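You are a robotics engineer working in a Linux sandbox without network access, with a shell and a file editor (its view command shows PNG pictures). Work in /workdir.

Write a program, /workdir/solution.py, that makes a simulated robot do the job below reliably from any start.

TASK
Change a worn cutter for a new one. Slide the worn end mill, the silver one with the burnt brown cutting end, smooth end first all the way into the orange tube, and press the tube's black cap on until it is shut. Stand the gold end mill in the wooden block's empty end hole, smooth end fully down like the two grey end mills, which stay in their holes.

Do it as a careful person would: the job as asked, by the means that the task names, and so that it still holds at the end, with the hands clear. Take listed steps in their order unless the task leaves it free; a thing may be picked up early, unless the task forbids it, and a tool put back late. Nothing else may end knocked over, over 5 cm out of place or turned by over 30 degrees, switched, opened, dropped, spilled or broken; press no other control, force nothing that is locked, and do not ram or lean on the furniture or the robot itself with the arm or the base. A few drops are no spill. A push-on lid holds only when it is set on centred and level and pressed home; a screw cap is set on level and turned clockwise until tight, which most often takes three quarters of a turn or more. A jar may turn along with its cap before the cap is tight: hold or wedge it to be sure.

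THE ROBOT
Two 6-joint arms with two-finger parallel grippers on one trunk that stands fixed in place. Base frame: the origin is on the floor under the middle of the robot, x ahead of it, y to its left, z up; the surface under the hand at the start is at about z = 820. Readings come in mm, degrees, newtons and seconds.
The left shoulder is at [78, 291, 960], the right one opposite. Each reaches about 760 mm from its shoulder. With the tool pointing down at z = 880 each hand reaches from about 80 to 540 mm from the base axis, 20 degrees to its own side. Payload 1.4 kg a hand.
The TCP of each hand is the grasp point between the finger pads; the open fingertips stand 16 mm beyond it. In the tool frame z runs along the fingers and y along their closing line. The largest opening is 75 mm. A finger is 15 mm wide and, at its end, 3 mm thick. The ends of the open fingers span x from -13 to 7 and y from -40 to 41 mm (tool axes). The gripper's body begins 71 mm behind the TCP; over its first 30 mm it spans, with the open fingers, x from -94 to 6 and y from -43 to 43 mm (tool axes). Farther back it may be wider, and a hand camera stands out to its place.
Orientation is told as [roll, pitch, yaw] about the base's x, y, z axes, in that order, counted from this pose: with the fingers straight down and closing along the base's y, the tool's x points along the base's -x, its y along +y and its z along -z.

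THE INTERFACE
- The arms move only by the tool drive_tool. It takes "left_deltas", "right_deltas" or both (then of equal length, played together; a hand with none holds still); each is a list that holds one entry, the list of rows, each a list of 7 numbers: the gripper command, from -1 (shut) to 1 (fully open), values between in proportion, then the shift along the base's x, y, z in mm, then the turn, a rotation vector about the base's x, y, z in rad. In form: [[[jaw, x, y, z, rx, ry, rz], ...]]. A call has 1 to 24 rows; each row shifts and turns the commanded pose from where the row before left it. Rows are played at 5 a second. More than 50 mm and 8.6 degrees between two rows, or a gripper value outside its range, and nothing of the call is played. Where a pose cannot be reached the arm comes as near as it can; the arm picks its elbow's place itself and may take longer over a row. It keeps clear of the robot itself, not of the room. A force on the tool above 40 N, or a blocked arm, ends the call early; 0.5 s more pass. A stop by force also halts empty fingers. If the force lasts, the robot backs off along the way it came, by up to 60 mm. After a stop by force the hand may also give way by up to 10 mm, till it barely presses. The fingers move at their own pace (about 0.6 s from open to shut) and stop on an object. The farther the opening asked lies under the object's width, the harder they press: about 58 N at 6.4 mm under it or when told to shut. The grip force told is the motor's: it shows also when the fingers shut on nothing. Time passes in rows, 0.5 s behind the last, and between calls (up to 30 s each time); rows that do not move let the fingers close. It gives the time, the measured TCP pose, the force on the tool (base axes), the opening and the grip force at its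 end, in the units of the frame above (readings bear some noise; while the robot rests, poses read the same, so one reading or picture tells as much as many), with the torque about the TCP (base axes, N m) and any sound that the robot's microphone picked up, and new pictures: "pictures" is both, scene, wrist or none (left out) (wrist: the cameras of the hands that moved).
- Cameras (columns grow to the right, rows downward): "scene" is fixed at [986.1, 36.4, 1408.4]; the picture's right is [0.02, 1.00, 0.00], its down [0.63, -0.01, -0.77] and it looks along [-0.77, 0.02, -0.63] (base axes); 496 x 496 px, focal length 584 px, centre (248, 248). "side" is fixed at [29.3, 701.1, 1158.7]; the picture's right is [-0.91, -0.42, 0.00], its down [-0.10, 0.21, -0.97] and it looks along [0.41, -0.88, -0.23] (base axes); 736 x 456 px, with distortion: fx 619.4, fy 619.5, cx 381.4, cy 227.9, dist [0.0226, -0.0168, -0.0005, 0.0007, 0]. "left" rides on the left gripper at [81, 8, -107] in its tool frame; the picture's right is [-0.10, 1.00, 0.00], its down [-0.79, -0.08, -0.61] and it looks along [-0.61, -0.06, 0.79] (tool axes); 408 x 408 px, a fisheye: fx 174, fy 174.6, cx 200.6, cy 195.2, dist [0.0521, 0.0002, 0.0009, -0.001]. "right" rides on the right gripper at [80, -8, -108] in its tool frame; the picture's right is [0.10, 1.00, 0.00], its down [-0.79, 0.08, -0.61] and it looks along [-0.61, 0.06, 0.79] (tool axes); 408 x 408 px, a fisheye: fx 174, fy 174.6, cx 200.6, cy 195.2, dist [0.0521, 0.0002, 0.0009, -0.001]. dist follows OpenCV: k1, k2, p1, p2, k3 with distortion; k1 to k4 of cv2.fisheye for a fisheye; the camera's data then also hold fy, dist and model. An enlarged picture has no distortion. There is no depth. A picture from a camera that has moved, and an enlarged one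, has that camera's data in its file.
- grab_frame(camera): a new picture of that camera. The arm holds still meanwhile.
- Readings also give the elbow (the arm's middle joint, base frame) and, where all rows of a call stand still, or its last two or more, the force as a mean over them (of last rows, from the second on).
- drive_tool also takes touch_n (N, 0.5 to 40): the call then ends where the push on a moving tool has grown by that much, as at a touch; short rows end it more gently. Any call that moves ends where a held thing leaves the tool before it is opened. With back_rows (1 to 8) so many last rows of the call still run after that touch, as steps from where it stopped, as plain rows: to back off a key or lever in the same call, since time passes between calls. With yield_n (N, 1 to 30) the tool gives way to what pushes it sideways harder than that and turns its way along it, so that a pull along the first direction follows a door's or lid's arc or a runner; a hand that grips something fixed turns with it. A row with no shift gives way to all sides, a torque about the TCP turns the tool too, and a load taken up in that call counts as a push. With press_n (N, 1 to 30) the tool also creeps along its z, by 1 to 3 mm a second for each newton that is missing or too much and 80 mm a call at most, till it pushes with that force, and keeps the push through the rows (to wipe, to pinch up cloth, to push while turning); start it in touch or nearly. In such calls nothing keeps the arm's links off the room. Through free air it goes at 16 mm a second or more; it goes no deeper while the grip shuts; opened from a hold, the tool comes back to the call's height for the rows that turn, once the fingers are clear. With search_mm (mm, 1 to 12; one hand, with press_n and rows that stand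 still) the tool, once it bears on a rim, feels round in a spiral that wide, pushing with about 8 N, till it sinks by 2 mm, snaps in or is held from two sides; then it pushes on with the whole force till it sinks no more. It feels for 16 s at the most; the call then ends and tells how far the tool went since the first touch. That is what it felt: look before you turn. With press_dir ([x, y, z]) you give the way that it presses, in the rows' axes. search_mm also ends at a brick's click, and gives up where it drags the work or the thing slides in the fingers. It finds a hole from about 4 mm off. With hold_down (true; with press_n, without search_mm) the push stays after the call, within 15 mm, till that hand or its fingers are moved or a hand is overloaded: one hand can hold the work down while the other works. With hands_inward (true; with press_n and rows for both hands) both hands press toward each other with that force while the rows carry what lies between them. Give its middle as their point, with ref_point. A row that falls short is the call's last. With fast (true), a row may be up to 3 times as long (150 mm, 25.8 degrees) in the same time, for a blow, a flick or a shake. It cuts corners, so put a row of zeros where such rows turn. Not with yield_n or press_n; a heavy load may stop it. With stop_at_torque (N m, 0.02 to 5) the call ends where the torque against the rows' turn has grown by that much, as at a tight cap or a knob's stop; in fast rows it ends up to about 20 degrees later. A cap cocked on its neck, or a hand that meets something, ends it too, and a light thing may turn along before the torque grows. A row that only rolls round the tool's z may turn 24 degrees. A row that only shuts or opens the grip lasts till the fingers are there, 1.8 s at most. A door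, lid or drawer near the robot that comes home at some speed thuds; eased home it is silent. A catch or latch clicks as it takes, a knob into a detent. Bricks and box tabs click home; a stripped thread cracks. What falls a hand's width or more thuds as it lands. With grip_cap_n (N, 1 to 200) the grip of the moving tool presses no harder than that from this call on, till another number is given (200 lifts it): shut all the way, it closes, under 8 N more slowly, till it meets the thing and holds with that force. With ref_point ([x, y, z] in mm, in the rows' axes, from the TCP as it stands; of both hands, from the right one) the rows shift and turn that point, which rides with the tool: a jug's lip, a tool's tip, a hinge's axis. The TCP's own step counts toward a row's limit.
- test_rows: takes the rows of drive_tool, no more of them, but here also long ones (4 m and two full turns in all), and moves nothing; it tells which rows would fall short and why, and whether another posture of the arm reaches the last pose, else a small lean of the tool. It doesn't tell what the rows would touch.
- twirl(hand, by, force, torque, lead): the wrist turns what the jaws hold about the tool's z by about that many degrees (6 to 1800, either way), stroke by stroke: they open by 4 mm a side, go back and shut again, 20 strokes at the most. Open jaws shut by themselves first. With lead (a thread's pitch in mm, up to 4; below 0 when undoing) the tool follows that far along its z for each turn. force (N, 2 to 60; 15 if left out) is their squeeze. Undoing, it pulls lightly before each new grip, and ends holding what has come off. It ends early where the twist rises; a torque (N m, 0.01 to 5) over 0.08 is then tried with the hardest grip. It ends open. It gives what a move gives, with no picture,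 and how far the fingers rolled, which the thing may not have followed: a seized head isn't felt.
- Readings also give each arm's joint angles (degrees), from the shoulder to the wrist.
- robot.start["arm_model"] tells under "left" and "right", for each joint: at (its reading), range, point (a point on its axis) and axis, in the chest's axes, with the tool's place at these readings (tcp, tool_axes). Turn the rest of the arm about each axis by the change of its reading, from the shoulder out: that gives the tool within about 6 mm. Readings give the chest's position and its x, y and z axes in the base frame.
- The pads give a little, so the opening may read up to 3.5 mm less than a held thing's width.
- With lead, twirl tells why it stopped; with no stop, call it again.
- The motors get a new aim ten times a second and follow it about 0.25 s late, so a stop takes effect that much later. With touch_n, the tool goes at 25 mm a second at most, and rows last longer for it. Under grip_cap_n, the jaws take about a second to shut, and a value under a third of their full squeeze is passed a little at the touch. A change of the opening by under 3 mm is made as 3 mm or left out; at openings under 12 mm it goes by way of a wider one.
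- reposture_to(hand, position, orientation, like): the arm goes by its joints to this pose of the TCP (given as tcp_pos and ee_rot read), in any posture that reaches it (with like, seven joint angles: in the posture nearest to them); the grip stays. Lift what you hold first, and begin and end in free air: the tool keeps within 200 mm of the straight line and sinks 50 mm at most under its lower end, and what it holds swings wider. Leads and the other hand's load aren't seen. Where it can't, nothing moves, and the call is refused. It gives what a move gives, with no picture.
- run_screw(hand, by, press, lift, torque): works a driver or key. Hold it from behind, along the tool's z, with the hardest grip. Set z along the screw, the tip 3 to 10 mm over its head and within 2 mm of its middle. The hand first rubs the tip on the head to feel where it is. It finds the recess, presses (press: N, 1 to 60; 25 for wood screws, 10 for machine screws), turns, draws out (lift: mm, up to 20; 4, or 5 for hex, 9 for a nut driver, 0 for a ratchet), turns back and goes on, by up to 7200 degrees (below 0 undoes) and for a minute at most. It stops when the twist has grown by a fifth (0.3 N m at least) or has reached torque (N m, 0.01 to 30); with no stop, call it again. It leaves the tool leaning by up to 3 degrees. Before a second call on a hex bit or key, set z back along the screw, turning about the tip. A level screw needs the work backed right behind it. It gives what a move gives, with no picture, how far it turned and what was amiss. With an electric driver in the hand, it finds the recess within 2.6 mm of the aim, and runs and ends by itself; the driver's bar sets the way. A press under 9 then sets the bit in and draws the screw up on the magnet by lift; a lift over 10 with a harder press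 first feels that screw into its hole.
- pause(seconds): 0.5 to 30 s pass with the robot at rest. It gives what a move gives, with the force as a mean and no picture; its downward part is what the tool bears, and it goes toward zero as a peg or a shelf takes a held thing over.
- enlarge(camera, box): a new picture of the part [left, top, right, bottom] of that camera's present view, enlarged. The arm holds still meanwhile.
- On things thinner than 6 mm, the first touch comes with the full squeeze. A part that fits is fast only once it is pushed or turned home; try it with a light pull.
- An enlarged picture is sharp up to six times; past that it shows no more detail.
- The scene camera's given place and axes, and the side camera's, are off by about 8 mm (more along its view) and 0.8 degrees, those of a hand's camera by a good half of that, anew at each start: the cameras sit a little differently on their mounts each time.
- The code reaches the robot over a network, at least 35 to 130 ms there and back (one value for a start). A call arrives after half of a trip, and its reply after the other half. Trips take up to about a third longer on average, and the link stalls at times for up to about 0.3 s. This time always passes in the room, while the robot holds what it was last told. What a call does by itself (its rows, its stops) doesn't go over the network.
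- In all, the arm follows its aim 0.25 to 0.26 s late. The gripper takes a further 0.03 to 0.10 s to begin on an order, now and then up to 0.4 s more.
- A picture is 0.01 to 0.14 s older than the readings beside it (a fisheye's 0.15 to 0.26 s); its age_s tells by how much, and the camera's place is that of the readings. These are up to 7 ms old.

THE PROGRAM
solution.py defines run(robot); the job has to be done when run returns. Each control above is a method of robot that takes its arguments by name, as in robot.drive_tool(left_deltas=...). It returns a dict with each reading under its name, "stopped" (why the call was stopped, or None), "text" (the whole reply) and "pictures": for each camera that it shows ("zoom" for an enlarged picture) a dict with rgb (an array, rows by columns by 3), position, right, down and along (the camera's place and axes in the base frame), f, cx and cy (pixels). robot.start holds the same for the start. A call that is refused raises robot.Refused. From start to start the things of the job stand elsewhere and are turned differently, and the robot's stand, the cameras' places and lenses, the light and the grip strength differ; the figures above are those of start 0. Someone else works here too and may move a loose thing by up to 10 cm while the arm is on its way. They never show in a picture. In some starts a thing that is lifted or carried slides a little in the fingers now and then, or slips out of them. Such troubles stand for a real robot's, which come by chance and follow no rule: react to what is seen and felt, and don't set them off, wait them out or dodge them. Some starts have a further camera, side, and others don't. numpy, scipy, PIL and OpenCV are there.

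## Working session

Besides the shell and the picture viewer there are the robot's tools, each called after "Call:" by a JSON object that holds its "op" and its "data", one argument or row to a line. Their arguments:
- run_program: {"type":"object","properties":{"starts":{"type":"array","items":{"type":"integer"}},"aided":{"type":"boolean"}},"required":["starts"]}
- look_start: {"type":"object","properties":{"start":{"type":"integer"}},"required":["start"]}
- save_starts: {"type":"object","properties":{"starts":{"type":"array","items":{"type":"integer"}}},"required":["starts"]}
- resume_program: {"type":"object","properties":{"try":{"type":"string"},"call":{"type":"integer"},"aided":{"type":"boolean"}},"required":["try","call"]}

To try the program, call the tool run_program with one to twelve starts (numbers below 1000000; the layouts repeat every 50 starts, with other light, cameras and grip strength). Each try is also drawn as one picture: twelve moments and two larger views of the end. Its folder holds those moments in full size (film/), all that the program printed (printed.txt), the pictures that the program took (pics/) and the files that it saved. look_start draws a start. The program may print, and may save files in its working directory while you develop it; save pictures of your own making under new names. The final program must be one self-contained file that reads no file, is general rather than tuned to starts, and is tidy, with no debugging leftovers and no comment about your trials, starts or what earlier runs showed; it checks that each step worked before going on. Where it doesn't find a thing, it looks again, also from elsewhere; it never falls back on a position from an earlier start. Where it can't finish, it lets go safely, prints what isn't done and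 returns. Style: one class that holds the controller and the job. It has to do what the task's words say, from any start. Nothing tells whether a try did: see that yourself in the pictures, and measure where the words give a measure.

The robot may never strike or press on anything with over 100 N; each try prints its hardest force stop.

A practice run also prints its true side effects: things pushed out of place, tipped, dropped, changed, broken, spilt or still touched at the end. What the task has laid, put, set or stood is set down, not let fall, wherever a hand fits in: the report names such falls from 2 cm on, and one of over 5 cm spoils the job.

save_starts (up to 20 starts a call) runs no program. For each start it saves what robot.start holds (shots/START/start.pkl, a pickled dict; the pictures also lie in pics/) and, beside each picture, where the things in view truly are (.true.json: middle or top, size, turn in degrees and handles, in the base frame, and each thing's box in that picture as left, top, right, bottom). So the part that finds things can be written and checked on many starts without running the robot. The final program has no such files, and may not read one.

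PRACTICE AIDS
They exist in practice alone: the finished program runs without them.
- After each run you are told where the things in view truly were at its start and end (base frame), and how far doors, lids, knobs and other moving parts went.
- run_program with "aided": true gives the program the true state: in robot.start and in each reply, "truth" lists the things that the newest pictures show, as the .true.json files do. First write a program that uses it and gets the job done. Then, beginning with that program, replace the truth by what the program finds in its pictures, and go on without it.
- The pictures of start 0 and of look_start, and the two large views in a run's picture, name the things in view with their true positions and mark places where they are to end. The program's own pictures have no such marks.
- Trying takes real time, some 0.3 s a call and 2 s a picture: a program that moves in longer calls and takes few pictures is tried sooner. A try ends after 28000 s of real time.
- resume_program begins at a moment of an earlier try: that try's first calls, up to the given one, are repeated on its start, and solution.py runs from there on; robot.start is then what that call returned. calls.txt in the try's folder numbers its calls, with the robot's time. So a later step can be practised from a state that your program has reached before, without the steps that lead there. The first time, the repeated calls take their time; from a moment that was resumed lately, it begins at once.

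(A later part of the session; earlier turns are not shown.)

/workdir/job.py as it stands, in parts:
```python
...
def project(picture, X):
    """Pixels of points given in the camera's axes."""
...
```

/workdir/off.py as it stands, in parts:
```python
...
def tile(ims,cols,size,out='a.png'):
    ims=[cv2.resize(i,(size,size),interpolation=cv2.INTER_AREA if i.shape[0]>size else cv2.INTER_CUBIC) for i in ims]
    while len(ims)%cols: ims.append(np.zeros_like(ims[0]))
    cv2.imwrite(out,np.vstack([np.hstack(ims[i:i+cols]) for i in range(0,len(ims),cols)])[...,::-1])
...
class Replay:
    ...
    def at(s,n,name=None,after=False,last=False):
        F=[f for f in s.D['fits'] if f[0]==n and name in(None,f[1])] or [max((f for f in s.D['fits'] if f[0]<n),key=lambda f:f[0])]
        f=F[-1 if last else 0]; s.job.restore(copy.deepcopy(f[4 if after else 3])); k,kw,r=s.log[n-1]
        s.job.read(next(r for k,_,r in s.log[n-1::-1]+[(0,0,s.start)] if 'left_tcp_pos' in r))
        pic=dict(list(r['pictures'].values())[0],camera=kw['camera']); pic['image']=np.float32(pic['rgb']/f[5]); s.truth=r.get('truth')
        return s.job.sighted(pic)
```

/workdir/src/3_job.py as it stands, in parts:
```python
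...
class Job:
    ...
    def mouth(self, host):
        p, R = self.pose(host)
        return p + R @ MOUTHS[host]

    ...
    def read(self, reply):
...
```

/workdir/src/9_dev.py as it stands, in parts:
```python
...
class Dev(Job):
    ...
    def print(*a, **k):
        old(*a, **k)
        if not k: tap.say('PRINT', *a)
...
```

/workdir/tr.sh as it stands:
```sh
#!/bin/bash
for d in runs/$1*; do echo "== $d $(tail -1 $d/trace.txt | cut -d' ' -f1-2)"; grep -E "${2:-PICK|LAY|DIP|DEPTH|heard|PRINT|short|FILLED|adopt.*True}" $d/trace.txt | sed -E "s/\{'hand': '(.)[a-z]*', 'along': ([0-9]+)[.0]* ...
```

Call:
{"op": "run_program", "data": {
  "starts": [11,17,4,5,18,23,21,13,14,26,19,1],
  "aided": true
}}

```text
start 11: the program ran to its end; ended at 603 s after 337 calls; force stops 0; side effects: none; picture: runs/026_start11/film.png
truly, at the start (base frame, mm): worn 12 mm end mill middle [443.0, 0.0, 826.0], turned -90.0 degrees; tube top [461.0, -131.0, 824.0], turned -93.0 degrees; end mill tube middle [461.0, -131.0, 866.0], turned -93.0 degrees; 12 mm end mill middle [559.0, 50.0, 826.0], turned -90.0 degrees; fourth block hole top [720.0, -37.0, 828.0], turned -90.0 degrees; tube cap middle [460.0, -90.0, 829.0], turned -90.0 degrees; tool holder middle [462.0, 403.0, 1087.0], turned -90.0 degrees; tool holder middle [549.0, 411.0, 1082.0], turned -90.0 degrees
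truly, at the end (base frame, mm): worn 12 mm end mill middle [459.0, -131.0, 865.0], turned -172.0 degrees; tube top [460.0, -132.0, 824.0], turned -93.0 degrees; end mill tube middle [460.0, -132.0, 866.0], turned -93.0 degrees; 12 mm end mill middle [720.0, -37.0, 869.0], turned 114.0 degrees; fourth block hole top [720.0, -37.0, 828.0], turned -90.0 degrees; tool holder middle [462.0, 403.0, 1087.0], turned -90.0 degrees; tool holder middle [549.0, 411.0, 1082.0], turned -90.0 degrees; tube cap middle [460.0, -132.0, 906.0], turned -157.0 degrees
truly, parts that move: bench scale tare button slides from 0 (shut) to 2 (open) mm: -0 at the start, -0 to -0 on the way, -0 at the end
Done.

start 17: the program ran to its end; ended at 667 s after 360 calls; force stops 0; side effects: none; picture: runs/026_start17/film.png
truly, at the start (base frame, mm): worn 12 mm end mill middle [344.0, 50.0, 826.0], turned -90.0 degrees; tube top [467.0, 48.0, 824.0], turned -165.0 degrees; end mill tube middle [467.0, 48.0, 866.0], turned -165.0 degrees; 12 mm end mill middle [459.0, 100.0, 826.0], turned -90.0 degrees; fourth block hole top [620.0, 13.0, 828.0], turned -90.0 degrees; tube cap middle [360.0, -40.0, 829.0], turned -90.0 degrees; tool holder middle [362.0, 453.0, 1087.0], turned -90.0 degrees; tool holder middle [449.0, 461.0, 1082.0], turned -90.0 degrees; collet nut middle [620.0, 270.0, 927.0], turned -90.0 degrees; 12 mm end mill middle [620.0, 127.0, 869.0], turned -90.0 degrees; collet chuck middle [620.0, 270.0, 882.0], turned -90.0 degrees; 12 mm end mill middle [620.0, 51.0, 869.0], turned -50.0 degrees; end mill block middle [620.0, 70.0, 838.0], turned -90.0 degrees; tool holder middle [554.0, 467.0, 1090.0], turned -90.0 degrees; collet middle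 [626.0, -190.0, 844.0], turned -90.0 degrees; collet middle [626.0, -242.0, 844.0], turned -90.0 degrees
truly, at the end (base frame, mm): worn 12 mm end mill middle [466.0, 47.0, 865.0], turned 63.0 degrees; tube top [466.0, 48.0, 824.0], turned -165.0 degrees; end mill tube middle [466.0, 48.0, 866.0], turned -165.0 degrees; 12 mm end mill middle [621.0, 12.0, 869.0], turned 124.0 degrees; fourth block hole top [620.0, 13.0, 828.0], turned -90.0 degrees; tool holder middle [449.0, 461.0, 1082.0], turned -90.0 degrees; tool holder middle [554.0, 467.0, 1090.0], turned -90.0 degrees
truly, parts that move: bench scale tare button slides from 0 (shut) to 2 (open) mm: -0 at the start, -0 to -0 on the way, -0 at the end; measure button slides from 0 (shut) to 4 (open) mm: -0 at the start, -0 to -0 on the way, -0 at the end; runout button slides from 0 (shut) to 4 (open) mm: -0 at the start, -0 to -0 on the way, -0 at the end; main switch turns from 0 (shut) to 90 (open) degrees: 90 at the start, 90 to 90 on the way, 90 at the end
Setback: the fingers have lost the worn.
Done.

start 4: the program ran to its end; ended at 1335 s after 536 calls; force stops 0; side effects: none; picture: runs/026_start4/film.png
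truly, at the start (base frame, mm): worn 12 mm end mill middle [444.0, 50.0, 826.0], turned -90.0 degrees; tube top [472.0, -153.0, 824.0], turned -133.0 degrees; end mill tube middle [472.0, -153.0, 866.0], turned -133.0 degrees; 12 mm end mill middle [559.0, 100.0, 826.0], turned -90.0 degrees; fourth block hole top [720.0, 13.0, 828.0], turned -90.0 degrees; tool holder middle [462.0, 453.0, 1087.0], turned -90.0 degrees; tube cap middle [460.0, -40.0, 829.0], turned -90.0 degrees; tool holder middle [549.0, 461.0, 1082.0], turned -90.0 degrees; tool holder middle [654.0, 467.0, 1090.0], turned -90.0 degrees
truly, at the end (base frame, mm): worn 12 mm end mill middle [470.0, -153.0, 865.0], turned 58.0 degrees; tube top [472.0, -153.0, 824.0], turned -133.0 degrees; end mill tube middle [472.0, -153.0, 866.0], turned -133.0 degrees; 12 mm end mill middle [559.0, 100.0, 826.0], turned -90.0 degrees; fourth block hole top [720.0, 13.0, 828.0], turned -90.0 degrees; tool holder middle [462.0, 453.0, 1087.0], turned -90.0 degrees; tool holder middle [549.0, 461.0, 1082.0], turned -90.0 degrees
truly, parts that move: bench scale tare button slides from 0 (shut) to 2 (open) mm: -0 at the start, -0 to -0 on the way, -0 at the end
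Setback: the worn mill is not seen in the tube.
Setback: not found on the bench: worn.
Setback: not found on the bench: worn.
Setback: not found on the bench: worn.
Setback: not found on the bench: worn.
Setback: not found on the bench: worn.
Setback: not found on the bench: worn.
Setback: not found on the bench: worn.
Not done: stowing the worn end mill in the tube; shutting the tube; standing the gold end mill in the block.

start 5: the program ran to its end; ended at 638 s after 355 calls; force stops 0; side effects: none; picture: runs/026_start5/film.png
truly, at the start (base frame, mm): worn 12 mm end mill middle [444.0, 50.0, 826.0], turned -90.0 degrees; tube top [450.0, -104.0, 824.0], turned -123.0 degrees; end mill tube middle [450.0, -104.0, 866.0], turned -123.0 degrees; 12 mm end mill middle [559.0, 100.0, 826.0], turned -90.0 degrees; fourth block hole top [720.0, 13.0, 828.0], turned -90.0 degrees; tool holder middle [462.0, 453.0, 1087.0], turned -90.0 degrees; tool holder middle [549.0, 461.0, 1082.0], turned -90.0 degrees; tube cap middle [460.0, -40.0, 829.0], turned -90.0 degrees; tool holder middle [654.0, 467.0, 1090.0], turned -90.0 degrees
truly, at the end (base frame, mm): worn 12 mm end mill middle [446.0, -100.0, 865.0], turned 58.0 degrees; tube top [447.0, -101.0, 824.0], turned -123.0 degrees; end mill tube middle [447.0, -101.0, 866.0], turned -123.0 degrees; 12 mm end mill middle [721.0, 13.0, 869.0], turned -83.0 degrees; fourth block hole top [720.0, 13.0, 828.0], turned -90.0 degrees; tool holder middle [462.0, 453.0, 1087.0], turned -90.0 degrees; tool holder middle [549.0, 461.0, 1082.0], turned -90.0 degrees; tube cap middle [447.0, -101.0, 906.0], turned -75.0 degrees
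truly, parts that move: bench scale tare button slides from 0 (shut) to 2 (open) mm: -0 at the start, -0 to -0 on the way, -0 at the end
Setback: the fingers have lost the gold.
Setback: the fingers have lost the gold.
Done.

start 18: the program ran to its end; ended at 668 s after 361 calls; force stops 0; side effects: none; picture: runs/026_start18/film.png
truly, at the start (base frame, mm): worn 12 mm end mill middle [394.0, 50.0, 826.0], turned -90.0 degrees; tube top [499.0, -24.0, 824.0], turned 178.0 degrees; end mill tube middle [499.0, -24.0, 866.0], turned 178.0 degrees; 12 mm end mill middle [508.0, 100.0, 826.0], turned -90.0 degrees; fourth block hole top [670.0, 13.0, 828.0], turned -90.0 degrees; tube cap middle [410.0, -40.0, 829.0], turned -90.0 degrees; tool holder middle [412.0, 453.0, 1087.0], turned -90.0 degrees; tool holder middle [499.0, 461.0, 1082.0], turned -90.0 degrees; collet nut middle [670.0, 270.0, 927.0], turned -90.0 degrees; 12 mm end mill middle [670.0, 127.0, 869.0], turned -90.0 degrees; collet chuck middle [670.0, 270.0, 882.0], turned -90.0 degrees; 12 mm end mill middle [670.0, 51.0, 869.0], turned -50.0 degrees; end mill block middle [670.0, 70.0, 838.0], turned -90.0 degrees; tool holder middle [604.0, 467.0, 1090.0], turned -90.0 degrees
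truly, at the end (base frame, mm): worn 12 mm end mill middle [497.0, -26.0, 865.0], turned 170.0 degrees; tube top [497.0, -25.0, 824.0], turned 178.0 degrees; end mill tube middle [497.0, -25.0, 866.0], turned 178.0 degrees; 12 mm end mill middle [671.0, 13.0, 869.0], turned -89.0 degrees; fourth block hole top [670.0, 13.0, 828.0], turned -90.0 degrees; tool holder middle [412.0, 453.0, 1087.0], turned -90.0 degrees; tool holder middle [499.0, 461.0, 1082.0], turned -90.0 degrees; tool holder middle [604.0, 467.0, 1090.0], turned -90.0 degrees
truly, parts that move: bench scale tare button slides from 0 (shut) to 2 (open) mm: -0 at the start, -0 to -0 on the way, -0 at the end
Setback: the fingers have lost the worn.
Setback: the worn mill is not seen in the tube.
Setback: the fingers have lost the gold.
Done.

start 23: the program ran to its end; ended at 823 s after 497 calls; force stops 0; side effects: none; picture: runs/026_start23/film.png
truly, at the start (base frame, mm): worn 12 mm end mill middle [394.0, 50.0, 826.0], turned -90.0 degrees; tube top [402.0, 10.0, 824.0], turned 169.0 degrees; end mill tube middle [402.0, 10.0, 866.0], turned 169.0 degrees; 12 mm end mill middle [509.0, 100.0, 826.0], turned -90.0 degrees; fourth block hole top [670.0, 13.0, 828.0], turned -90.0 degrees; tube cap middle [410.0, -40.0, 829.0], turned -90.0 degrees; tool holder middle [412.0, 453.0, 1087.0], turned -90.0 degrees; tool holder middle [499.0, 461.0, 1082.0], turned -90.0 degrees; 12 mm end mill middle [670.0, 127.0, 869.0], turned -90.0 degrees; collet nut middle [670.0, 270.0, 927.0], turned -90.0 degrees; 12 mm end mill middle [670.0, 51.0, 869.0], turned -50.0 degrees; collet chuck middle [670.0, 270.0, 882.0], turned -90.0 degrees; end mill block middle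 [670.0, 70.0, 838.0], turned -90.0 degrees; tool holder middle [604.0, 467.0, 1090.0], turned -90.0 degrees
truly, at the end (base frame, mm): worn 12 mm end mill middle [400.0, 10.0, 865.0], turned 65.0 degrees; tube top [400.0, 8.0, 824.0], turned 169.0 degrees; end mill tube middle [400.0, 8.0, 866.0], turned 169.0 degrees; 12 mm end mill middle [669.0, 13.0, 869.0], turned 120.0 degrees; fourth block hole top [670.0, 13.0, 828.0], turned -90.0 degrees; tool holder middle [412.0, 453.0, 1087.0], turned -90.0 degrees; tool holder middle [499.0, 461.0, 1082.0], turned -90.0 degrees
truly, parts that move: bench scale tare button slides from 0 (shut) to 2 (open) mm: -0 at the start, -0 to -0 on the way, -0 at the end
Setback: the fingers have lost the worn.
Setback: the worn does not go into the tube.
Done.

start 21: the program ran to its end; ended at 1148 s after 476 calls; force stops 0; side effects: tube tipped; tube was pushed out of place; picture: runs/026_start21/film.png
truly, at the start (base frame, mm): worn 12 mm end mill middle [444.0, 100.0, 826.0], turned -90.0 degrees; tube top [434.0, -65.0, 824.0], turned 51.0 degrees; end mill tube middle [434.0, -65.0, 866.0], turned 51.0 degrees; 12 mm end mill middle [559.0, 150.0, 826.0], turned -90.0 degrees; fourth block hole top [720.0, 63.0, 828.0], turned -90.0 degrees; tube cap middle [460.0, 10.0, 829.0], turned -90.0 degrees; tool holder middle [462.0, 503.0, 1087.0], turned -90.0 degrees; tool holder middle [549.0, 511.0, 1082.0], turned -90.0 degrees
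truly, at the end (base frame, mm): worn 12 mm end mill middle [504.0, -117.0, 829.0], turned 88.0 degrees; tube top [454.0, -116.0, 832.0], turned -92.0 degrees; end mill tube middle [496.0, -118.0, 832.0], turned -92.0 degrees; 12 mm end mill middle [559.0, 150.0, 826.0], turned -90.0 degrees; fourth block hole top [720.0, 63.0, 828.0], turned -90.0 degrees; tool holder middle [462.0, 503.0, 1087.0], turned -90.0 degrees; tool holder middle [549.0, 511.0, 1082.0], turned -90.0 degrees
truly, parts that move: bench scale tare button slides from 0 (shut) to 2 (open) mm: -0 at the start, -0 to -0 on the way, -0 at the end; measure button slides from 0 (shut) to 4 (open) mm: -0 at the start, -0 to -0 on the way, -0 at the end
Setback: the tube is not where it was.
Setback: not found on the bench: tube.
Setback: not found on the bench: tube.
Setback: not found on the bench: tube.
Setback: not found on the bench: tube.
Setback: not found on the bench: tube.
Setback: not found on the bench: tube.
Setback: not found on the bench: tube.
Not done: stowing the worn end mill in the tube; shutting the tube; standing the gold end mill in the block.

start 13: the program ran to its end; ended at 680 s after 365 calls; force stops 0; side effects: none; picture: runs/026_start13/film.png
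truly, at the start (base frame, mm): worn 12 mm end mill middle [394.0, 50.0, 826.0], turned -90.0 degrees; tube top [419.0, 8.0, 824.0], turned 25.0 degrees; end mill tube middle [419.0, 8.0, 866.0], turned 25.0 degrees; 12 mm end mill middle [509.0, 100.0, 826.0], turned -90.0 degrees; fourth block hole top [670.0, 13.0, 828.0], turned -90.0 degrees; tube cap middle [410.0, -40.0, 829.0], turned -90.0 degrees; tool holder middle [412.0, 453.0, 1087.0], turned -90.0 degrees; tool holder middle [499.0, 461.0, 1082.0], turned -90.0 degrees; collet nut middle [670.0, 270.0, 927.0], turned -90.0 degrees; 12 mm end mill middle [670.0, 127.0, 869.0], turned -90.0 degrees; collet chuck middle [670.0, 270.0, 882.0], turned -90.0 degrees; 12 mm end mill middle [670.0, 51.0, 869.0], turned -50.0 degrees; tool holder middle [604.0, 467.0, 1090.0], turned -90.0 degrees; end mill block middle [670.0, 70.0, 838.0], turned -90.0 degrees
truly, at the end (base frame, mm): worn 12 mm end mill middle [418.0, 6.0, 865.0], turned 76.0 degrees; tube top [418.0, 6.0, 824.0], turned 25.0 degrees; end mill tube middle [418.0, 6.0, 866.0], turned 25.0 degrees; 12 mm end mill middle [672.0, 14.0, 869.0], turned 112.0 degrees; fourth block hole top [671.0, 13.0, 828.0], turned -89.0 degrees; tube cap middle [418.0, 6.0, 906.0], turned -114.0 degrees; tool holder middle [412.0, 453.0, 1087.0], turned -90.0 degrees; 12 mm end mill middle [670.0, 127.0, 869.0], turned -89.0 degrees; 12 mm end mill middle [671.0, 51.0, 869.0], turned -50.0 degrees; collet nut middle [670.0, 270.0, 927.0], turned -90.0 degrees; end mill block middle [671.0, 70.0, 838.0], turned -89.0 degrees; tool holder middle [499.0, 461.0, 1082.0], turned -90.0 degrees; collet chuck middle [670.0, 270.0, 882.0], turned -90.0 degrees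; tool holder middle [604.0, 467.0, 1090.0], turned -90.0 degrees
truly, parts that move: bench scale tare button slides from 0 (shut) to 2 (open) mm: -0 at the start, -0 to -0 on the way, -0 at the end; measure button slides from 0 (shut) to 4 (open) mm: -0 at the start, -0 to -0 on the way, -0 at the end
Setback: the fingers have lost the worn.
Setback: the fingers have lost the worn.
Setback: the fingers have lost the worn.
Done.

start 14: the program ran to its end; ended at 1562 s after 556 calls; force stops 0; side effects: none; picture: runs/026_start14/film.png
truly, at the start (base frame, mm): worn 12 mm end mill middle [343.0, 0.0, 826.0], turned -90.0 degrees; tube top [477.0, -17.0, 824.0], turned 21.0 degrees; end mill tube middle [477.0, -17.0, 866.0], turned 21.0 degrees; 12 mm end mill middle [459.0, 50.0, 826.0], turned -90.0 degrees; fourth block hole top [620.0, -37.0, 828.0], turned -90.0 degrees; tube cap middle [360.0, -90.0, 829.0], turned -90.0 degrees; tool holder middle [362.0, 403.0, 1087.0], turned -90.0 degrees; tool holder middle [449.0, 411.0, 1082.0], turned -90.0 degrees; collet nut middle [620.0, 220.0, 927.0], turned -90.0 degrees; 12 mm end mill middle [620.0, 77.0, 869.0], turned -90.0 degrees; collet chuck middle [620.0, 220.0, 882.0], turned -90.0 degrees; tool holder middle [554.0, 417.0, 1090.0], turned -90.0 degrees; 12 mm end mill middle [620.0, 1.0, 869.0], turned -50.0 degrees; end mill block middle [620.0, 20.0, 838.0], turned -90.0 degrees; collet middle [626.0, -240.0, 844.0], turned -90.0 degrees; collet middle [626.0, -292.0, 844.0], turned -90.0 degrees
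truly, at the end (base frame, mm): worn 12 mm end mill middle [477.0, -17.0, 865.0], turned 55.0 degrees; tube top [477.0, -17.0, 824.0], turned 21.0 degrees; end mill tube middle [477.0, -17.0, 866.0], turned 21.0 degrees; 12 mm end mill middle [459.0, 50.0, 826.0], turned -90.0 degrees; fourth block hole top [620.0, -37.0, 828.0], turned -90.0 degrees; tool holder middle [362.0, 403.0, 1087.0], turned -90.0 degrees; tube cap middle [361.0, -100.0, 829.0], turned -97.0 degrees
truly, parts that move: bench scale tare button slides from 0 (shut) to 2 (open) mm: -0 at the start, -0 to -0 on the way, -0 at the end
Setback: the worn mill is not seen in the tube.
Setback: not found on the bench: worn.
Setback: not found on the bench: worn.
Setback: not found on the bench: worn.
Setback: not found on the bench: worn.
Setback: not found on the bench: worn.
Setback: not found on the bench: worn.
Setback: not found on the bench: worn.
Not done: stowing the worn end mill in the tube; shutting the tube; standing the gold end mill in the block.

start 26: the program ran to its end; ended at 1287 s after 504 calls; force stops 0; side effects: none; picture: runs/026_start26/film.png
truly, at the start (base frame, mm): worn 12 mm end mill middle [444.0, 50.0, 826.0], turned -90.0 degrees; tube top [564.0, -56.0, 824.0], turned 152.0 degrees; end mill tube middle [564.0, -56.0, 866.0], turned 152.0 degrees; 12 mm end mill middle [558.0, 100.0, 826.0], turned -90.0 degrees; fourth block hole top [720.0, 13.0, 828.0], turned -90.0 degrees; tube cap middle [460.0, -40.0, 829.0], turned -90.0 degrees; tool holder middle [462.0, 453.0, 1087.0], turned -90.0 degrees
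truly, at the end (base frame, mm): worn 12 mm end mill middle [564.0, -56.0, 865.0], turned 76.0 degrees; tube top [564.0, -56.0, 824.0], turned 152.0 degrees; end mill tube middle [564.0, -56.0, 866.0], turned 152.0 degrees; 12 mm end mill middle [558.0, 100.0, 826.0], turned -90.0 degrees; fourth block hole top [720.0, 13.0, 828.0], turned -90.0 degrees; tool holder middle [462.0, 453.0, 1087.0], turned -90.0 degrees
truly, parts that move: bench scale tare button slides from 0 (shut) to 2 (open) mm: -0 at the start, -0 to -0 on the way, -0 at the end
Setback: the fingers have lost the worn.
Setback: the worn mill is not seen in the tube.
Setback: not found on the bench: worn.
Setback: not found on the bench: worn.
Setback: not found on the bench: worn.
Setback: not found on the bench: worn.
Setback: not found on the bench: worn.
Setback: not found on the bench: worn.
Not done: stowing the worn end mill in the tube; shutting the tube; standing the gold end mill in the block.

start 19: the program ran to its end; ended at 573 s after 319 calls; force stops 0; side effects: none; picture: runs/026_start19/film.png
truly, at the start (base frame, mm): worn 12 mm end mill middle [393.0, 0.0, 826.0], turned -90.0 degrees; tube top [458.0, -174.0, 824.0], turned 130.0 degrees; end mill tube middle [458.0, -174.0, 866.0], turned 130.0 degrees; 12 mm end mill middle [509.0, 50.0, 826.0], turned -90.0 degrees; fourth block hole top [670.0, -37.0, 828.0], turned -90.0 degrees; tube cap middle [410.0, -90.0, 829.0], turned -90.0 degrees; tool holder middle [412.0, 403.0, 1087.0], turned -90.0 degrees; tool holder middle [499.0, 411.0, 1082.0], turned -90.0 degrees; 12 mm end mill middle [670.0, 77.0, 869.0], turned -90.0 degrees; collet nut middle [670.0, 220.0, 927.0], turned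 -90.0 degrees; collet middle [676.0, -240.0, 844.0], turned -90.0 degrees; 12 mm end mill middle [670.0, 1.0, 869.0], turned -50.0 degrees
truly, at the end (base frame, mm): worn 12 mm end mill middle [457.0, -173.0, 865.0], turned 54.0 degrees; tube top [457.0, -174.0, 824.0], turned 130.0 degrees; end mill tube middle [457.0, -174.0, 866.0], turned 130.0 degrees; 12 mm end mill middle [670.0, -37.0, 869.0], turned 159.0 degrees; fourth block hole top [670.0, -37.0, 828.0], turned -90.0 degrees; tool holder middle [412.0, 403.0, 1087.0], turned -90.0 degrees; tube cap middle [457.0, -174.0, 906.0], turned -85.0 degrees
truly, parts that move: bench scale tare button slides from 0 (shut) to 2 (open) mm: -0 at the start, -0 to -0 on the way, -0 at the end
Setback: the fingers have lost the gold.
Done.

start 1: the program ran to its end; ended at 543 s after 310 calls; force stops 0; side effects: none; picture: runs/026_start1/film.png
truly, at the start (base frame, mm): worn 12 mm end mill middle [343.0, 0.0, 826.0], turned -90.0 degrees; tube top [481.0, -77.0, 824.0], turned -151.0 degrees; end mill tube middle [481.0, -77.0, 866.0], turned -151.0 degrees; 12 mm end mill middle [459.0, 50.0, 826.0], turned -90.0 degrees; fourth block hole top [620.0, -37.0, 828.0], turned -90.0 degrees; tube cap middle [360.0, -90.0, 829.0], turned -90.0 degrees; tool holder middle [362.0, 403.0, 1087.0], turned -90.0 degrees; collet middle [626.0, -240.0, 844.0], turned -90.0 degrees; 12 mm end mill middle [620.0, 1.0, 869.0], turned -50.0 degrees; 12 mm end mill middle [620.0, 77.0, 869.0], turned -90.0 degrees; collet middle [626.0, -292.0, 844.0], turned -90.0 degrees; tool holder middle [449.0, 411.0, 1082.0], turned -90.0 degrees; end mill block middle [620.0, 20.0, 838.0],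 turned -90.0 degrees; collet nut middle [620.0, 220.0, 927.0], turned -90.0 degrees; collet middle [626.0, -344.0, 844.0], turned -90.0 degrees; collet chuck middle [620.0, 220.0, 882.0], turned -90.0 degrees
truly, at the end (base frame, mm): worn 12 mm end mill middle [479.0, -81.0, 865.0], turned 10.0 degrees; tube top [480.0, -80.0, 824.0], turned -150.0 degrees; end mill tube middle [480.0, -80.0, 866.0], turned -150.0 degrees; 12 mm end mill middle [621.0, -38.0, 869.0], turned 158.0 degrees; fourth block hole top [620.0, -37.0, 828.0], turned -90.0 degrees; tool holder middle [554.0, 417.0, 1090.0], turned -90.0 degrees
truly, parts that move: bench scale tare button slides from 0 (shut) to 2 (open) mm: -0 at the start, -0 to -0 on the way, -0 at the end
Setback: the fingers have lost the worn.
Setback: the fingers have lost the gold.
Done.
```

```bash
cd /workdir; export OMP_NUM_THREADS=1; cat > t_picks.py <<'E'
from off import *
rows=[]
for d in sorted(sum([glob.glob(f'runs/{a}*') for a in sys.argv[1:]],[])):
    try: R=Replay(d[5:]+'/../'+d[5:]) 
    except Exception as e: print(d,e); continue
    T=open(d+'/trace.txt').read().split('\n'); picks=[]
    for l in T:
        m=re.match(r"\[(\d+) \d+s\] PICK (\w+) (.*)",l)
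        if m:
            g=re.findall(r"-?\d+",m[3]) ; last=(m[2],m[3][10] if m[3][0]=='{' else m[3][0],[x for x in re.findall(r"(?<![\.\d])-?\d+",m[3])][:3])
        m=re.match(r"\[(\d+) \d+s\]  picked True",l)
        if m: picks.append([int(m[1]),*last,None])
        m=re.match(r"\[(\d+) \d+s\] PRINT Setback: the fingers have lost",l)
        if m:
            n=int(m[1])
            if picks and picks[-1][-1] is None and not any(re.match(r"\[(\d+) \d+s\] PICK",x) and picks[-1][0]<int(re.match(r"\[(\d+)",x)[1])<n for x in T): picks[-1][-1]=n
            else: picks.append([n,*last,n])
    out=[]
    for n,name,hand,g,lost in picks:
        h={'l':'left','r':'right'}[hand]; r=R.log[n-2][2]; s=f"{name[0]}{hand}{g[0]}/{g[2]}"
        if lost: s+=f"*LOST+{lost-n}@{R.log[lost-1][2][h+'_tcp_pos'][2]-r[h+'_tcp_pos'][2]:.0f}"
        out.append(s)
    print(d[5:],f"f{r[h+'_finger_force']:.0f}",' '.join(out))
E
python t_picks.py 023 024 025 026 | cut -c1-250
```

```text
023_start0 f58 wl42/12 wr80/-30 cl0/20 gl42/34 gr75/-20
023_start22 f50 wl42/34 wl80/-30 cl0/36 gl72/34 gl75/-20
023_start9 f59 wl42/22 wl80/-30 cl0/36 gl42/34 gl75/-20 gl75/-30 gl75/-30 gl75/-30
024_start20 f52 wl72/34 wr80/-20 cr0/36 gl12/34 gl75/-20
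024_start9 f58 wl42/22 wl80/-30 cl0/36 gl42/34 gr75/-20
025_start11 f51 wl42/34 wl80/-30
025_start17 f52 wr80/-20 cl0/20 gl78/34 gr75/-30*LOST+1@76 gr75/-30 gr75/-20 gr75/-20
025_start18 f57 wl42/34 wl80/-25*LOST+1@81 wl80/-20 wl42/22*LOST+1@133 cr0/36 gl42/34 gl75/-20*LOST+1@79 gl75/-20
025_start23 f58 wl78/34 wl80/-30 cr0/36 gl75/-30
025_start25 f52 wl5/12 wl80/-20 cr0/28 gl42/22 gl75/-20
025_start4 f57 wl42/34*LOST+1@118 wl42/34 wl80/-30*LOST+1@133 wl42/-20 wl80/-20*LOST+0@12 wl80/-25
025_start5 f55 wl42/22 wl80/-30
025_start6 f52 wl42/34 wl80/-30 cr0/28 gl42/34 gl75/-20Traceback (most recent call last):
  File "/workdir/t_picks.py", line 21, in <module>
    if lost: s+=f"*LOST+{lost-n}@{R.log[lost-1][2][h+'_tcp_pos'][2]-r[h+'_tcp_pos'][2]:.0f}"
                                                                    ~^^^^^^^^^^^^^^
KeyError: 'right_tcp_pos'
```

```bash
cd /workdir; export OMP_NUM_THREADS=1; sed -i "s/r=R.log\[n-2\]\[2\]/r=next(x[2] for x in R.log[n-2::-1] if h+'_tcp_pos' in x[2])/" t_picks.py; python t_picks.py 026 | cut -c1-250; ./tr.sh 026 FILLED 3 | paste - - | cut -c1-160
```

```text
== runs/026_start1 [310 543s]	[147] FILLED True 0.31 elev 56;
== runs/026_start11 [337 603s]	[163] FILLED True 0.32 elev 59;
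== runs/026_start13 [365 680s]	[196] FILLED True 0.12 elev 59;
== runs/026_start14 [556 1562s]	[131] FILLED False 0.43 elev 55;[140] FILLED False 0.42 elev 56;[202] FILLED False 0.44 elev 55;
== runs/026_start17 [360 667s]	[153] FILLED True 0.15 elev 58;
== runs/026_start18 [361 668s]	[90] FILLED False 0.61 elev 53;[173] FILLED False 0.35 elev 53;[182] FILLED True 0.32 elev 53;
== runs/026_start19 [319 573s]	[114] FILLED True 0.18 elev 59;
== runs/026_start21 [476 1148s]	
== runs/026_start23 [497 823s]	[312] FILLED True 0.22 elev 61;
== runs/026_start26 [504 1287s]	[132] FILLED False 0.35 elev 45;[140] FILLED False 0.38 elev 46;[200] FILLED False 0.36 elev 47;
== runs/026_start4 [536 1335s]	[112] FILLED False 0.47 elev 60;[119] FILLED False 0.46 elev 61;[178] FILLED False 0.46 elev 60;
== runs/026_start5 [355 638s]	[116] FILLED True 0.26 elev 60;Traceback (most recent call last):
  File "/workdir/t_picks.py", line 21, in <module>
    if lost: s+=f"*LOST+{lost-n}@{R.log[lost-1][2][h+'_tcp_pos'][2]-r[h+'_tcp_pos'][2]:.0f}"
                                  ~~~~~~~~~~~~~~~~^^^^^^^^^^^^^^
KeyError: 'left_tcp_pos'
```

```bash
cd /workdir; export OMP_NUM_THREADS=1; python - <<'E'
s=open('t_picks.py').read()
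s=s.replace("R.log[lost-1][2][h+'_tcp_pos'][2]","next(x[2] for x in R.log[lost-1::-1] if h+'_tcp_pos' in x[2])[h+'_tcp_pos'][2]")
open('t_picks.py','w').write(s)
E
python t_picks.py 026 | cut -c1-250; python - <<'E'
from off import *
ims=[]
for run,n in (('026_start14',131),('026_start18',90),('026_start18',173),('026_start26',132),('026_start4',112),('026_start1',147),('026_start11',163),('026_start5',116)):
    R=Replay(run+'/../'+run); pic=R.at(n,'tube',after=True,last=True); j=R.job; m=j.mouth('tube'); res=pic['f']/np.linalg.norm(pic['eye']-m)
    u=project(pic,(m-pic['eye'])@pic['axes']); h=int(16*res)
    im=cv2.resize(cv2.getRectSubPix(pic['rgb'],(2*h,2*h),tuple(u.astype(float))),(300,300),interpolation=cv2.INTER_CUBIC); cv2.putText(im,f"{run[4:]} {n}",(3,15),0,.5,(255,255,0),1); ims.append(im)
tile(ims,4,300)
E
```

```text
026_start1 f0 wl42/22 wr80/-20*LOST+1@-0 wr80/-30 cr0/20 gl42/34*LOST+5@129 gr75/-25
026_start11 f51 wl72/34 wr80/-30 cr0/12 gl42/34 gr75/-20
026_start13 f60 wl72/34 wl80/-20*LOST+1@88 wl80/-20*LOST+1@127 wl12/12 wl80/-20*LOST+0@16 wl80/-20 cr0/36 gl42/22 gr75/-20
026_start14 f60 wl27/34 wr80/-25
026_start17 f52 wl72/34*LOST+1@70 wl57/34 wr80/-30 cl0/20 gl78/34 gr75/-25
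026_start18 f57 wl42/34 wl80/-25*LOST+1@130 wl42/22 wl80/-20 cr0/36 gl42/34 gr75/-20*LOST+1@81 gr75/-20
026_start19 f54 wl42/22 wl80/-30 cr0/20 gl42/34 gr75/-20*LOST+1@83 gr75/-20
026_start21 f58 wl42/22 wl80/-20
026_start23 f59 wl78/34 wl80/-20*LOST+0@16 wl80/-20 wl80/-30 cr0/36 gl42/34 gr75/-20
026_start26 f51 wl42/34 wl80/-30*LOST+1@69 wl80/-30
026_start4 f57 wl42/34 wl80/-30
026_start5 f55 wl42/22 wl80/-30 cl0/36 gl42/22 gl75/-20*LOST+0@17 gl75/-20*LOST+3@147 gl42/34 gl75/-20Traceback (most recent call last):
  File "<stdin>", line 4, in <module>
  File "/workdir/off.py", line 43, in at
    pic=dict(list(r['pictures'].values())[0],camera=kw['camera']); pic['image']=np.float32(pic['rgb']/f[5]); s.truth=r.get('truth')
             ~~~~~~~~~~~~~~~~~~~~~~~~~~~~^^^
IndexError: list index out of range
```

View /workdir/a.png

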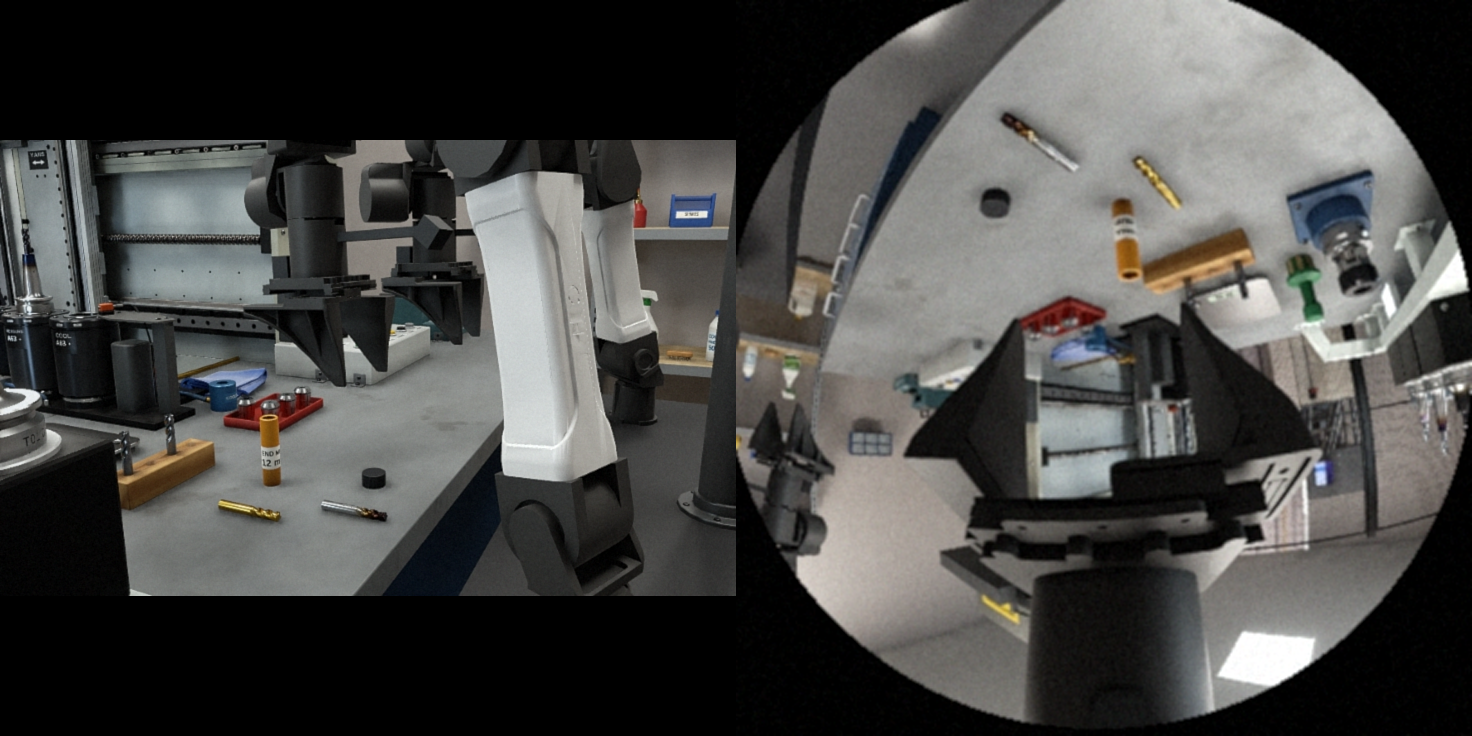

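```bash
cd /workdir && wc -l src/*.py && cat src/1_geo.py
```

```text
  201 src/1_geo.py
  224 src/2_vis.py
 1104 src/3_job.py
   89 src/9_dev.py
 1618 total
"""Stows a worn end mill in its tube, shuts the tube, and stands the new end mill in the block.

One Kalman filter holds the poses of the things and the cameras and the errors of the arms' joints. It is fed by
fitting the things' outlines to the pictures, and every move is planned from it. Lengths are in mm, angles in degrees.
"""
import contextlib
import copy
import itertools
from types import SimpleNamespace

import cv2
import numpy as np
from scipy.spatial.transform import Rotation

# The arms. Stiffness is in N m per degree; play is how far a joint's true angle wanders about its reading.
SIDE = {'left': 1, 'right': -1}
OTHER = {'left': 'right', 'right': 'left'}
LOWER, UPPER = np.array([-148, -88, 32, -88, 20, -118]), np.array([173, 118, 165, 88, 160, 118])
STIFFNESS = np.radians([80, 80, 80, 5, 5, 5])
PLAY = np.array([0.25, 0.3, 0.3, 0.4, 0.4, 0.5])
DITHER = (-1.6, 1.35, -1.2, 1.05, -0.9, 0.75, -0.6, 0.45, -0.3, 0.15, 0)
UP, DOWN_POSE = np.array([0.0, 0.0, 1.0]), np.diag([-1.0, 1.0, -1.0])

# A hand in its tool's axes: the fingers' ends, and boxes round the body, rail, wrist, camera bar and camera.
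TIPS = np.array([[7.0, 0.0, 16.0], [-5.5, 0.0, 16.0]])
HAND = np.array([[[-94, -45, -101], [6, 45, -71]], [[-70, -70, -112], [-18, 70, -85]], [[-80, -38, -270], [-8, 38, -71]],
                 [[-8, -20, -140], [80, 20, -112]], [[62, -26, -128], [98, 26, -90]]], float)
CORNERS = np.array([corner for box in HAND for corner in itertools.product(*box.T)])

# The bench and the things. A thing's own frame has its origin in its foot (a mill's smooth end) and z along it.
TABLE, TRAVEL = 820.0, 950.0
BENCH = np.array([[270.0, -400.0], [850.0, 400.0]])
RACK = np.array([[300.0, 340.0, TABLE], [1000.0, 900.0, 1190.0]])  # The room that the tool rack may take up.
MILL_RADIUS, MILL_LENGTH, SHANK, MILL_WEIGHT = 6.0, 83.0, 43.0, 0.65
TUBE_RADIUS, TUBE_BORE, TUBE_HEIGHT, TUBE_FLOOR = 11.9, 9.0, 92.0, 4.0
CAP_RADIUS, CAP_HEIGHT, CAP_SEAT = 16.0, 18.0, 15.0
BLOCK, HOLES, HOLE_RADIUS, HOLE_DEPTH = np.array([160.0, 44.0, 36.0]), (-57.0, -19.0, 19.0, 57.0), 6.9, 28.0
MILLS = ('gold', 'worn')
SIZES = {'cap': (CAP_RADIUS, CAP_HEIGHT), 'tube': (TUBE_RADIUS, TUBE_HEIGHT), 'block': (24.0, BLOCK[0]),
         'gold': (MILL_RADIUS, MILL_LENGTH), 'worn': (MILL_RADIUS, MILL_LENGTH)}
HOSTS = {'worn': 'tube', 'cap': 'tube', 'gold': 'block'}
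DEPTHS = {'worn': TUBE_HEIGHT - TUBE_FLOOR, 'cap': CAP_SEAT, 'gold': HOLE_DEPTH}
MOUTHS = {'tube': TUBE_HEIGHT * UP, 'block': np.array([HOLES[0], 0, BLOCK[2]])}

# How the colour inside an edge differs from the colour outside it.
WARM, DARK, LIGHT, ANY = (0.75, 0.2, -0.95), (-0.58, -0.58, -0.58), (0.75, 0.6, 0.2), (0.0, 0.0, 0.0)


def unit(v):
    return v / (np.linalg.norm(v, axis=-1, keepdims=True) + 1e-12)


def ramp(x, low, high):
    return np.clip((x - low) / (high - low), 0, 1)


def turn(axis, degrees):
    """Rotation about the x, y or z axis (0, 1, 2)."""
    c, s = np.cos(np.radians(degrees)), np.sin(np.radians(degrees))
    i, j = (axis + 1) % 3, (axis + 2) % 3
    R = np.eye(3)
    R[i, i], R[i, j], R[j, i], R[j, j] = c, -s, s, c
    return R


def spin(rotation_vector):
    return Rotation.from_rotvec(rotation_vector).as_matrix()


def twist_between(start, end):
    return Rotation.from_matrix(end @ start.T).as_rotvec()


def bearing(v):
    return np.degrees(np.arctan2(v[1], v[0]))


def toward(degrees):
    return turn(2, degrees)[:, 0]


def leaning(heading, tilt):
    """Tool axes with the fingers tilted from straight down toward a heading, the camera behind them."""
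    return turn(2, heading) @ turn(1, -tilt) @ DOWN_POSE


def lying(yaw):
    """The axes of a mill that lies with its cutting end toward a heading."""
    return turn(2, yaw) @ turn(1, 90)


def root(hand):
    return np.array([60.0, 300.0 * SIDE[hand], 960.0])


def chain(hand, q):
    """TCP, tool axes, and a point and the direction of each joint's axis."""
    s = SIDE[hand]
    swivel = turn(2, -s * q[0])
    pitch = swivel @ turn(1, q[1] + q[2] + q[3] - 180)
    R = pitch @ turn(0, s * (q[4] - 90)) @ turn(2, s * q[5]) @ DOWN_POSE
    shoulder = root(hand) + 20 * swivel[:, 0]
    elbow = shoulder + swivel @ turn(1, q[1]) @ [0, 0, 264]
    wrist = elbow + swivel @ turn(1, q[1] + q[2] - 90) @ [245, 0, 60]
    centre = wrist - 74 * pitch[:, 2]
    across = swivel[:, 1]
    points = np.array([root(hand), shoulder, elbow, wrist, centre, centre])
    axes = np.array([-s * UP, across, across, across, s * pitch[:, 0], -s * R[:, 2]])
    return centre + R @ [44, 0, 166.3], R, points, axes


def forward(hand, q):
    return chain(hand, q)[:2]


def inverse(hand, p, R):
    """Joint angles for a tool pose; out of reach, the elbow's angle falls below its range."""
    s = SIDE[hand]
    centre = p - R @ [44, 0, 166.3] - root(hand)
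    swivel = bearing(centre)
    M = turn(2, -swivel) @ R @ DOWN_POSE
    pitch = np.arctan2(M[0, 2], M[2, 2])
    out, high = np.hypot(*centre[:2]) - 20 + 74 * np.sin(pitch), centre[2] + 74 * np.cos(pitch)
    upper, fore = 264, np.hypot(245, 60)
    bend = np.arccos(np.clip((out ** 2 + high ** 2 - upper ** 2 - fore ** 2) / (2 * upper * fore), -1, 1))
    j2 = np.degrees(np.arctan2(out, high) - np.arctan2(fore * np.sin(bend), upper + fore * np.cos(bend)))
    j3 = np.degrees(bend) + 13.76
    return np.array([-s * swivel, j2, j3, 180 + np.degrees(pitch) - j2 - j3,
                     90 - s * np.degrees(np.arcsin(np.clip(M[1, 2], -1, 1))),
                     s * np.degrees(np.arctan2(M[1, 0], M[1, 1]))])


def jacobian(hand, q, point):
    """How a point that rides on the tool moves, in mm for a degree of each joint (3 by 6)."""
    _, _, points, axes = chain(hand, q)
    return np.radians(np.cross(axes, point - points)).T


def preload(hand, q, point, force):
    """How far the joints' aims must lie beyond their angles for the tool to exert a force at a point."""
    return np.degrees(jacobian(hand, q, point).T @ force) / 1000 / STIFFNESS


def band(hand, q):
    """How far friction may hold each joint away from its aim; the shoulder's grows with the arm's reach."""
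    reach = np.linalg.norm((chain(hand, q)[2][3] - root(hand))[:2])
    return np.array([0.2, max(reach, 200) / 520, 0.45, 0.3, 0.38, 0.32])


def within_reach(hand, p, R):
    """A tool pose, with the tool tilted outward as far as the elbow needs to stay bent."""
    for tilt in range(0, 40, 2):
        tilted = spin(np.radians(tilt) * toward(bearing(p - root(hand)) - 90)) @ R
        if inverse(hand, p, tilted)[2] >= LOWER[2]:
            break
    return p, tilted


def folded(hand, heading):
    """The tool's pose with the arm drawn in."""
    return root(hand) + 140 * toward(heading) + 80 * UP, leaning(heading, 20)


def finger_gap(X, width):
    """Roughly how far points in the tool's axes lie outside the fingers."""
    x, y, z = X[..., 0], np.abs(X[..., 1]) - width / 2, X[..., 2]
    thickness = np.maximum(2.8 + 0.18 * (16 - z), 7.6 - 0.39 * (z + 11))
    return np.max([z - 16, x - 7, 0.76 * (-x - 5.5 - 0.86 * (16 - z)), -y, 0.95 * (y - thickness), -75 - z], 0)


def box_gap(X, low, high):
    return np.maximum(low - X, X - high).max(-1)


def hand_gap(X, width):
    return np.min([finger_gap(X, width)] + [box_gap(X, *box) for box in HAND], 0)


def rack_gap(p, R):
    return box_gap(p + CORNERS @ R.T, *RACK).min()


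def thing_gap(kind, X):
    """Roughly how far points in a thing's own frame lie outside it."""
    if kind == 'block':
        return box_gap(X, BLOCK * [-0.5, -0.5, 0], BLOCK * [0.5, 0.5, 1])
    radius, length = SIZES[kind]
    return np.maximum(np.hypot(X[..., 0], X[..., 1]) - radius, np.abs(X[..., 2] - length / 2) - length / 2)


def surface(kind):
    """Points all over a thing; the block counts with a mill in every hole but the one to be filled."""
    if kind == 'block':
        top = list(itertools.product(np.linspace(-80, 80, 21), np.linspace(-22, 22, 5), BLOCK[2:]))
        return np.vstack([top] + [surface('gold') + [x, 0, BLOCK[2] - HOLE_DEPTH] for x in HOLES[1:]])
    radius, length = SIZES[kind]
    return np.array([radius * toward(a) + z * UP for a in range(0, 360, 90 if kind in MILLS else 30)
                     for z in np.linspace(0, length, int(length / 9) + 1)])


SURFACES = {kind: surface(kind) for kind in SIZES}
```

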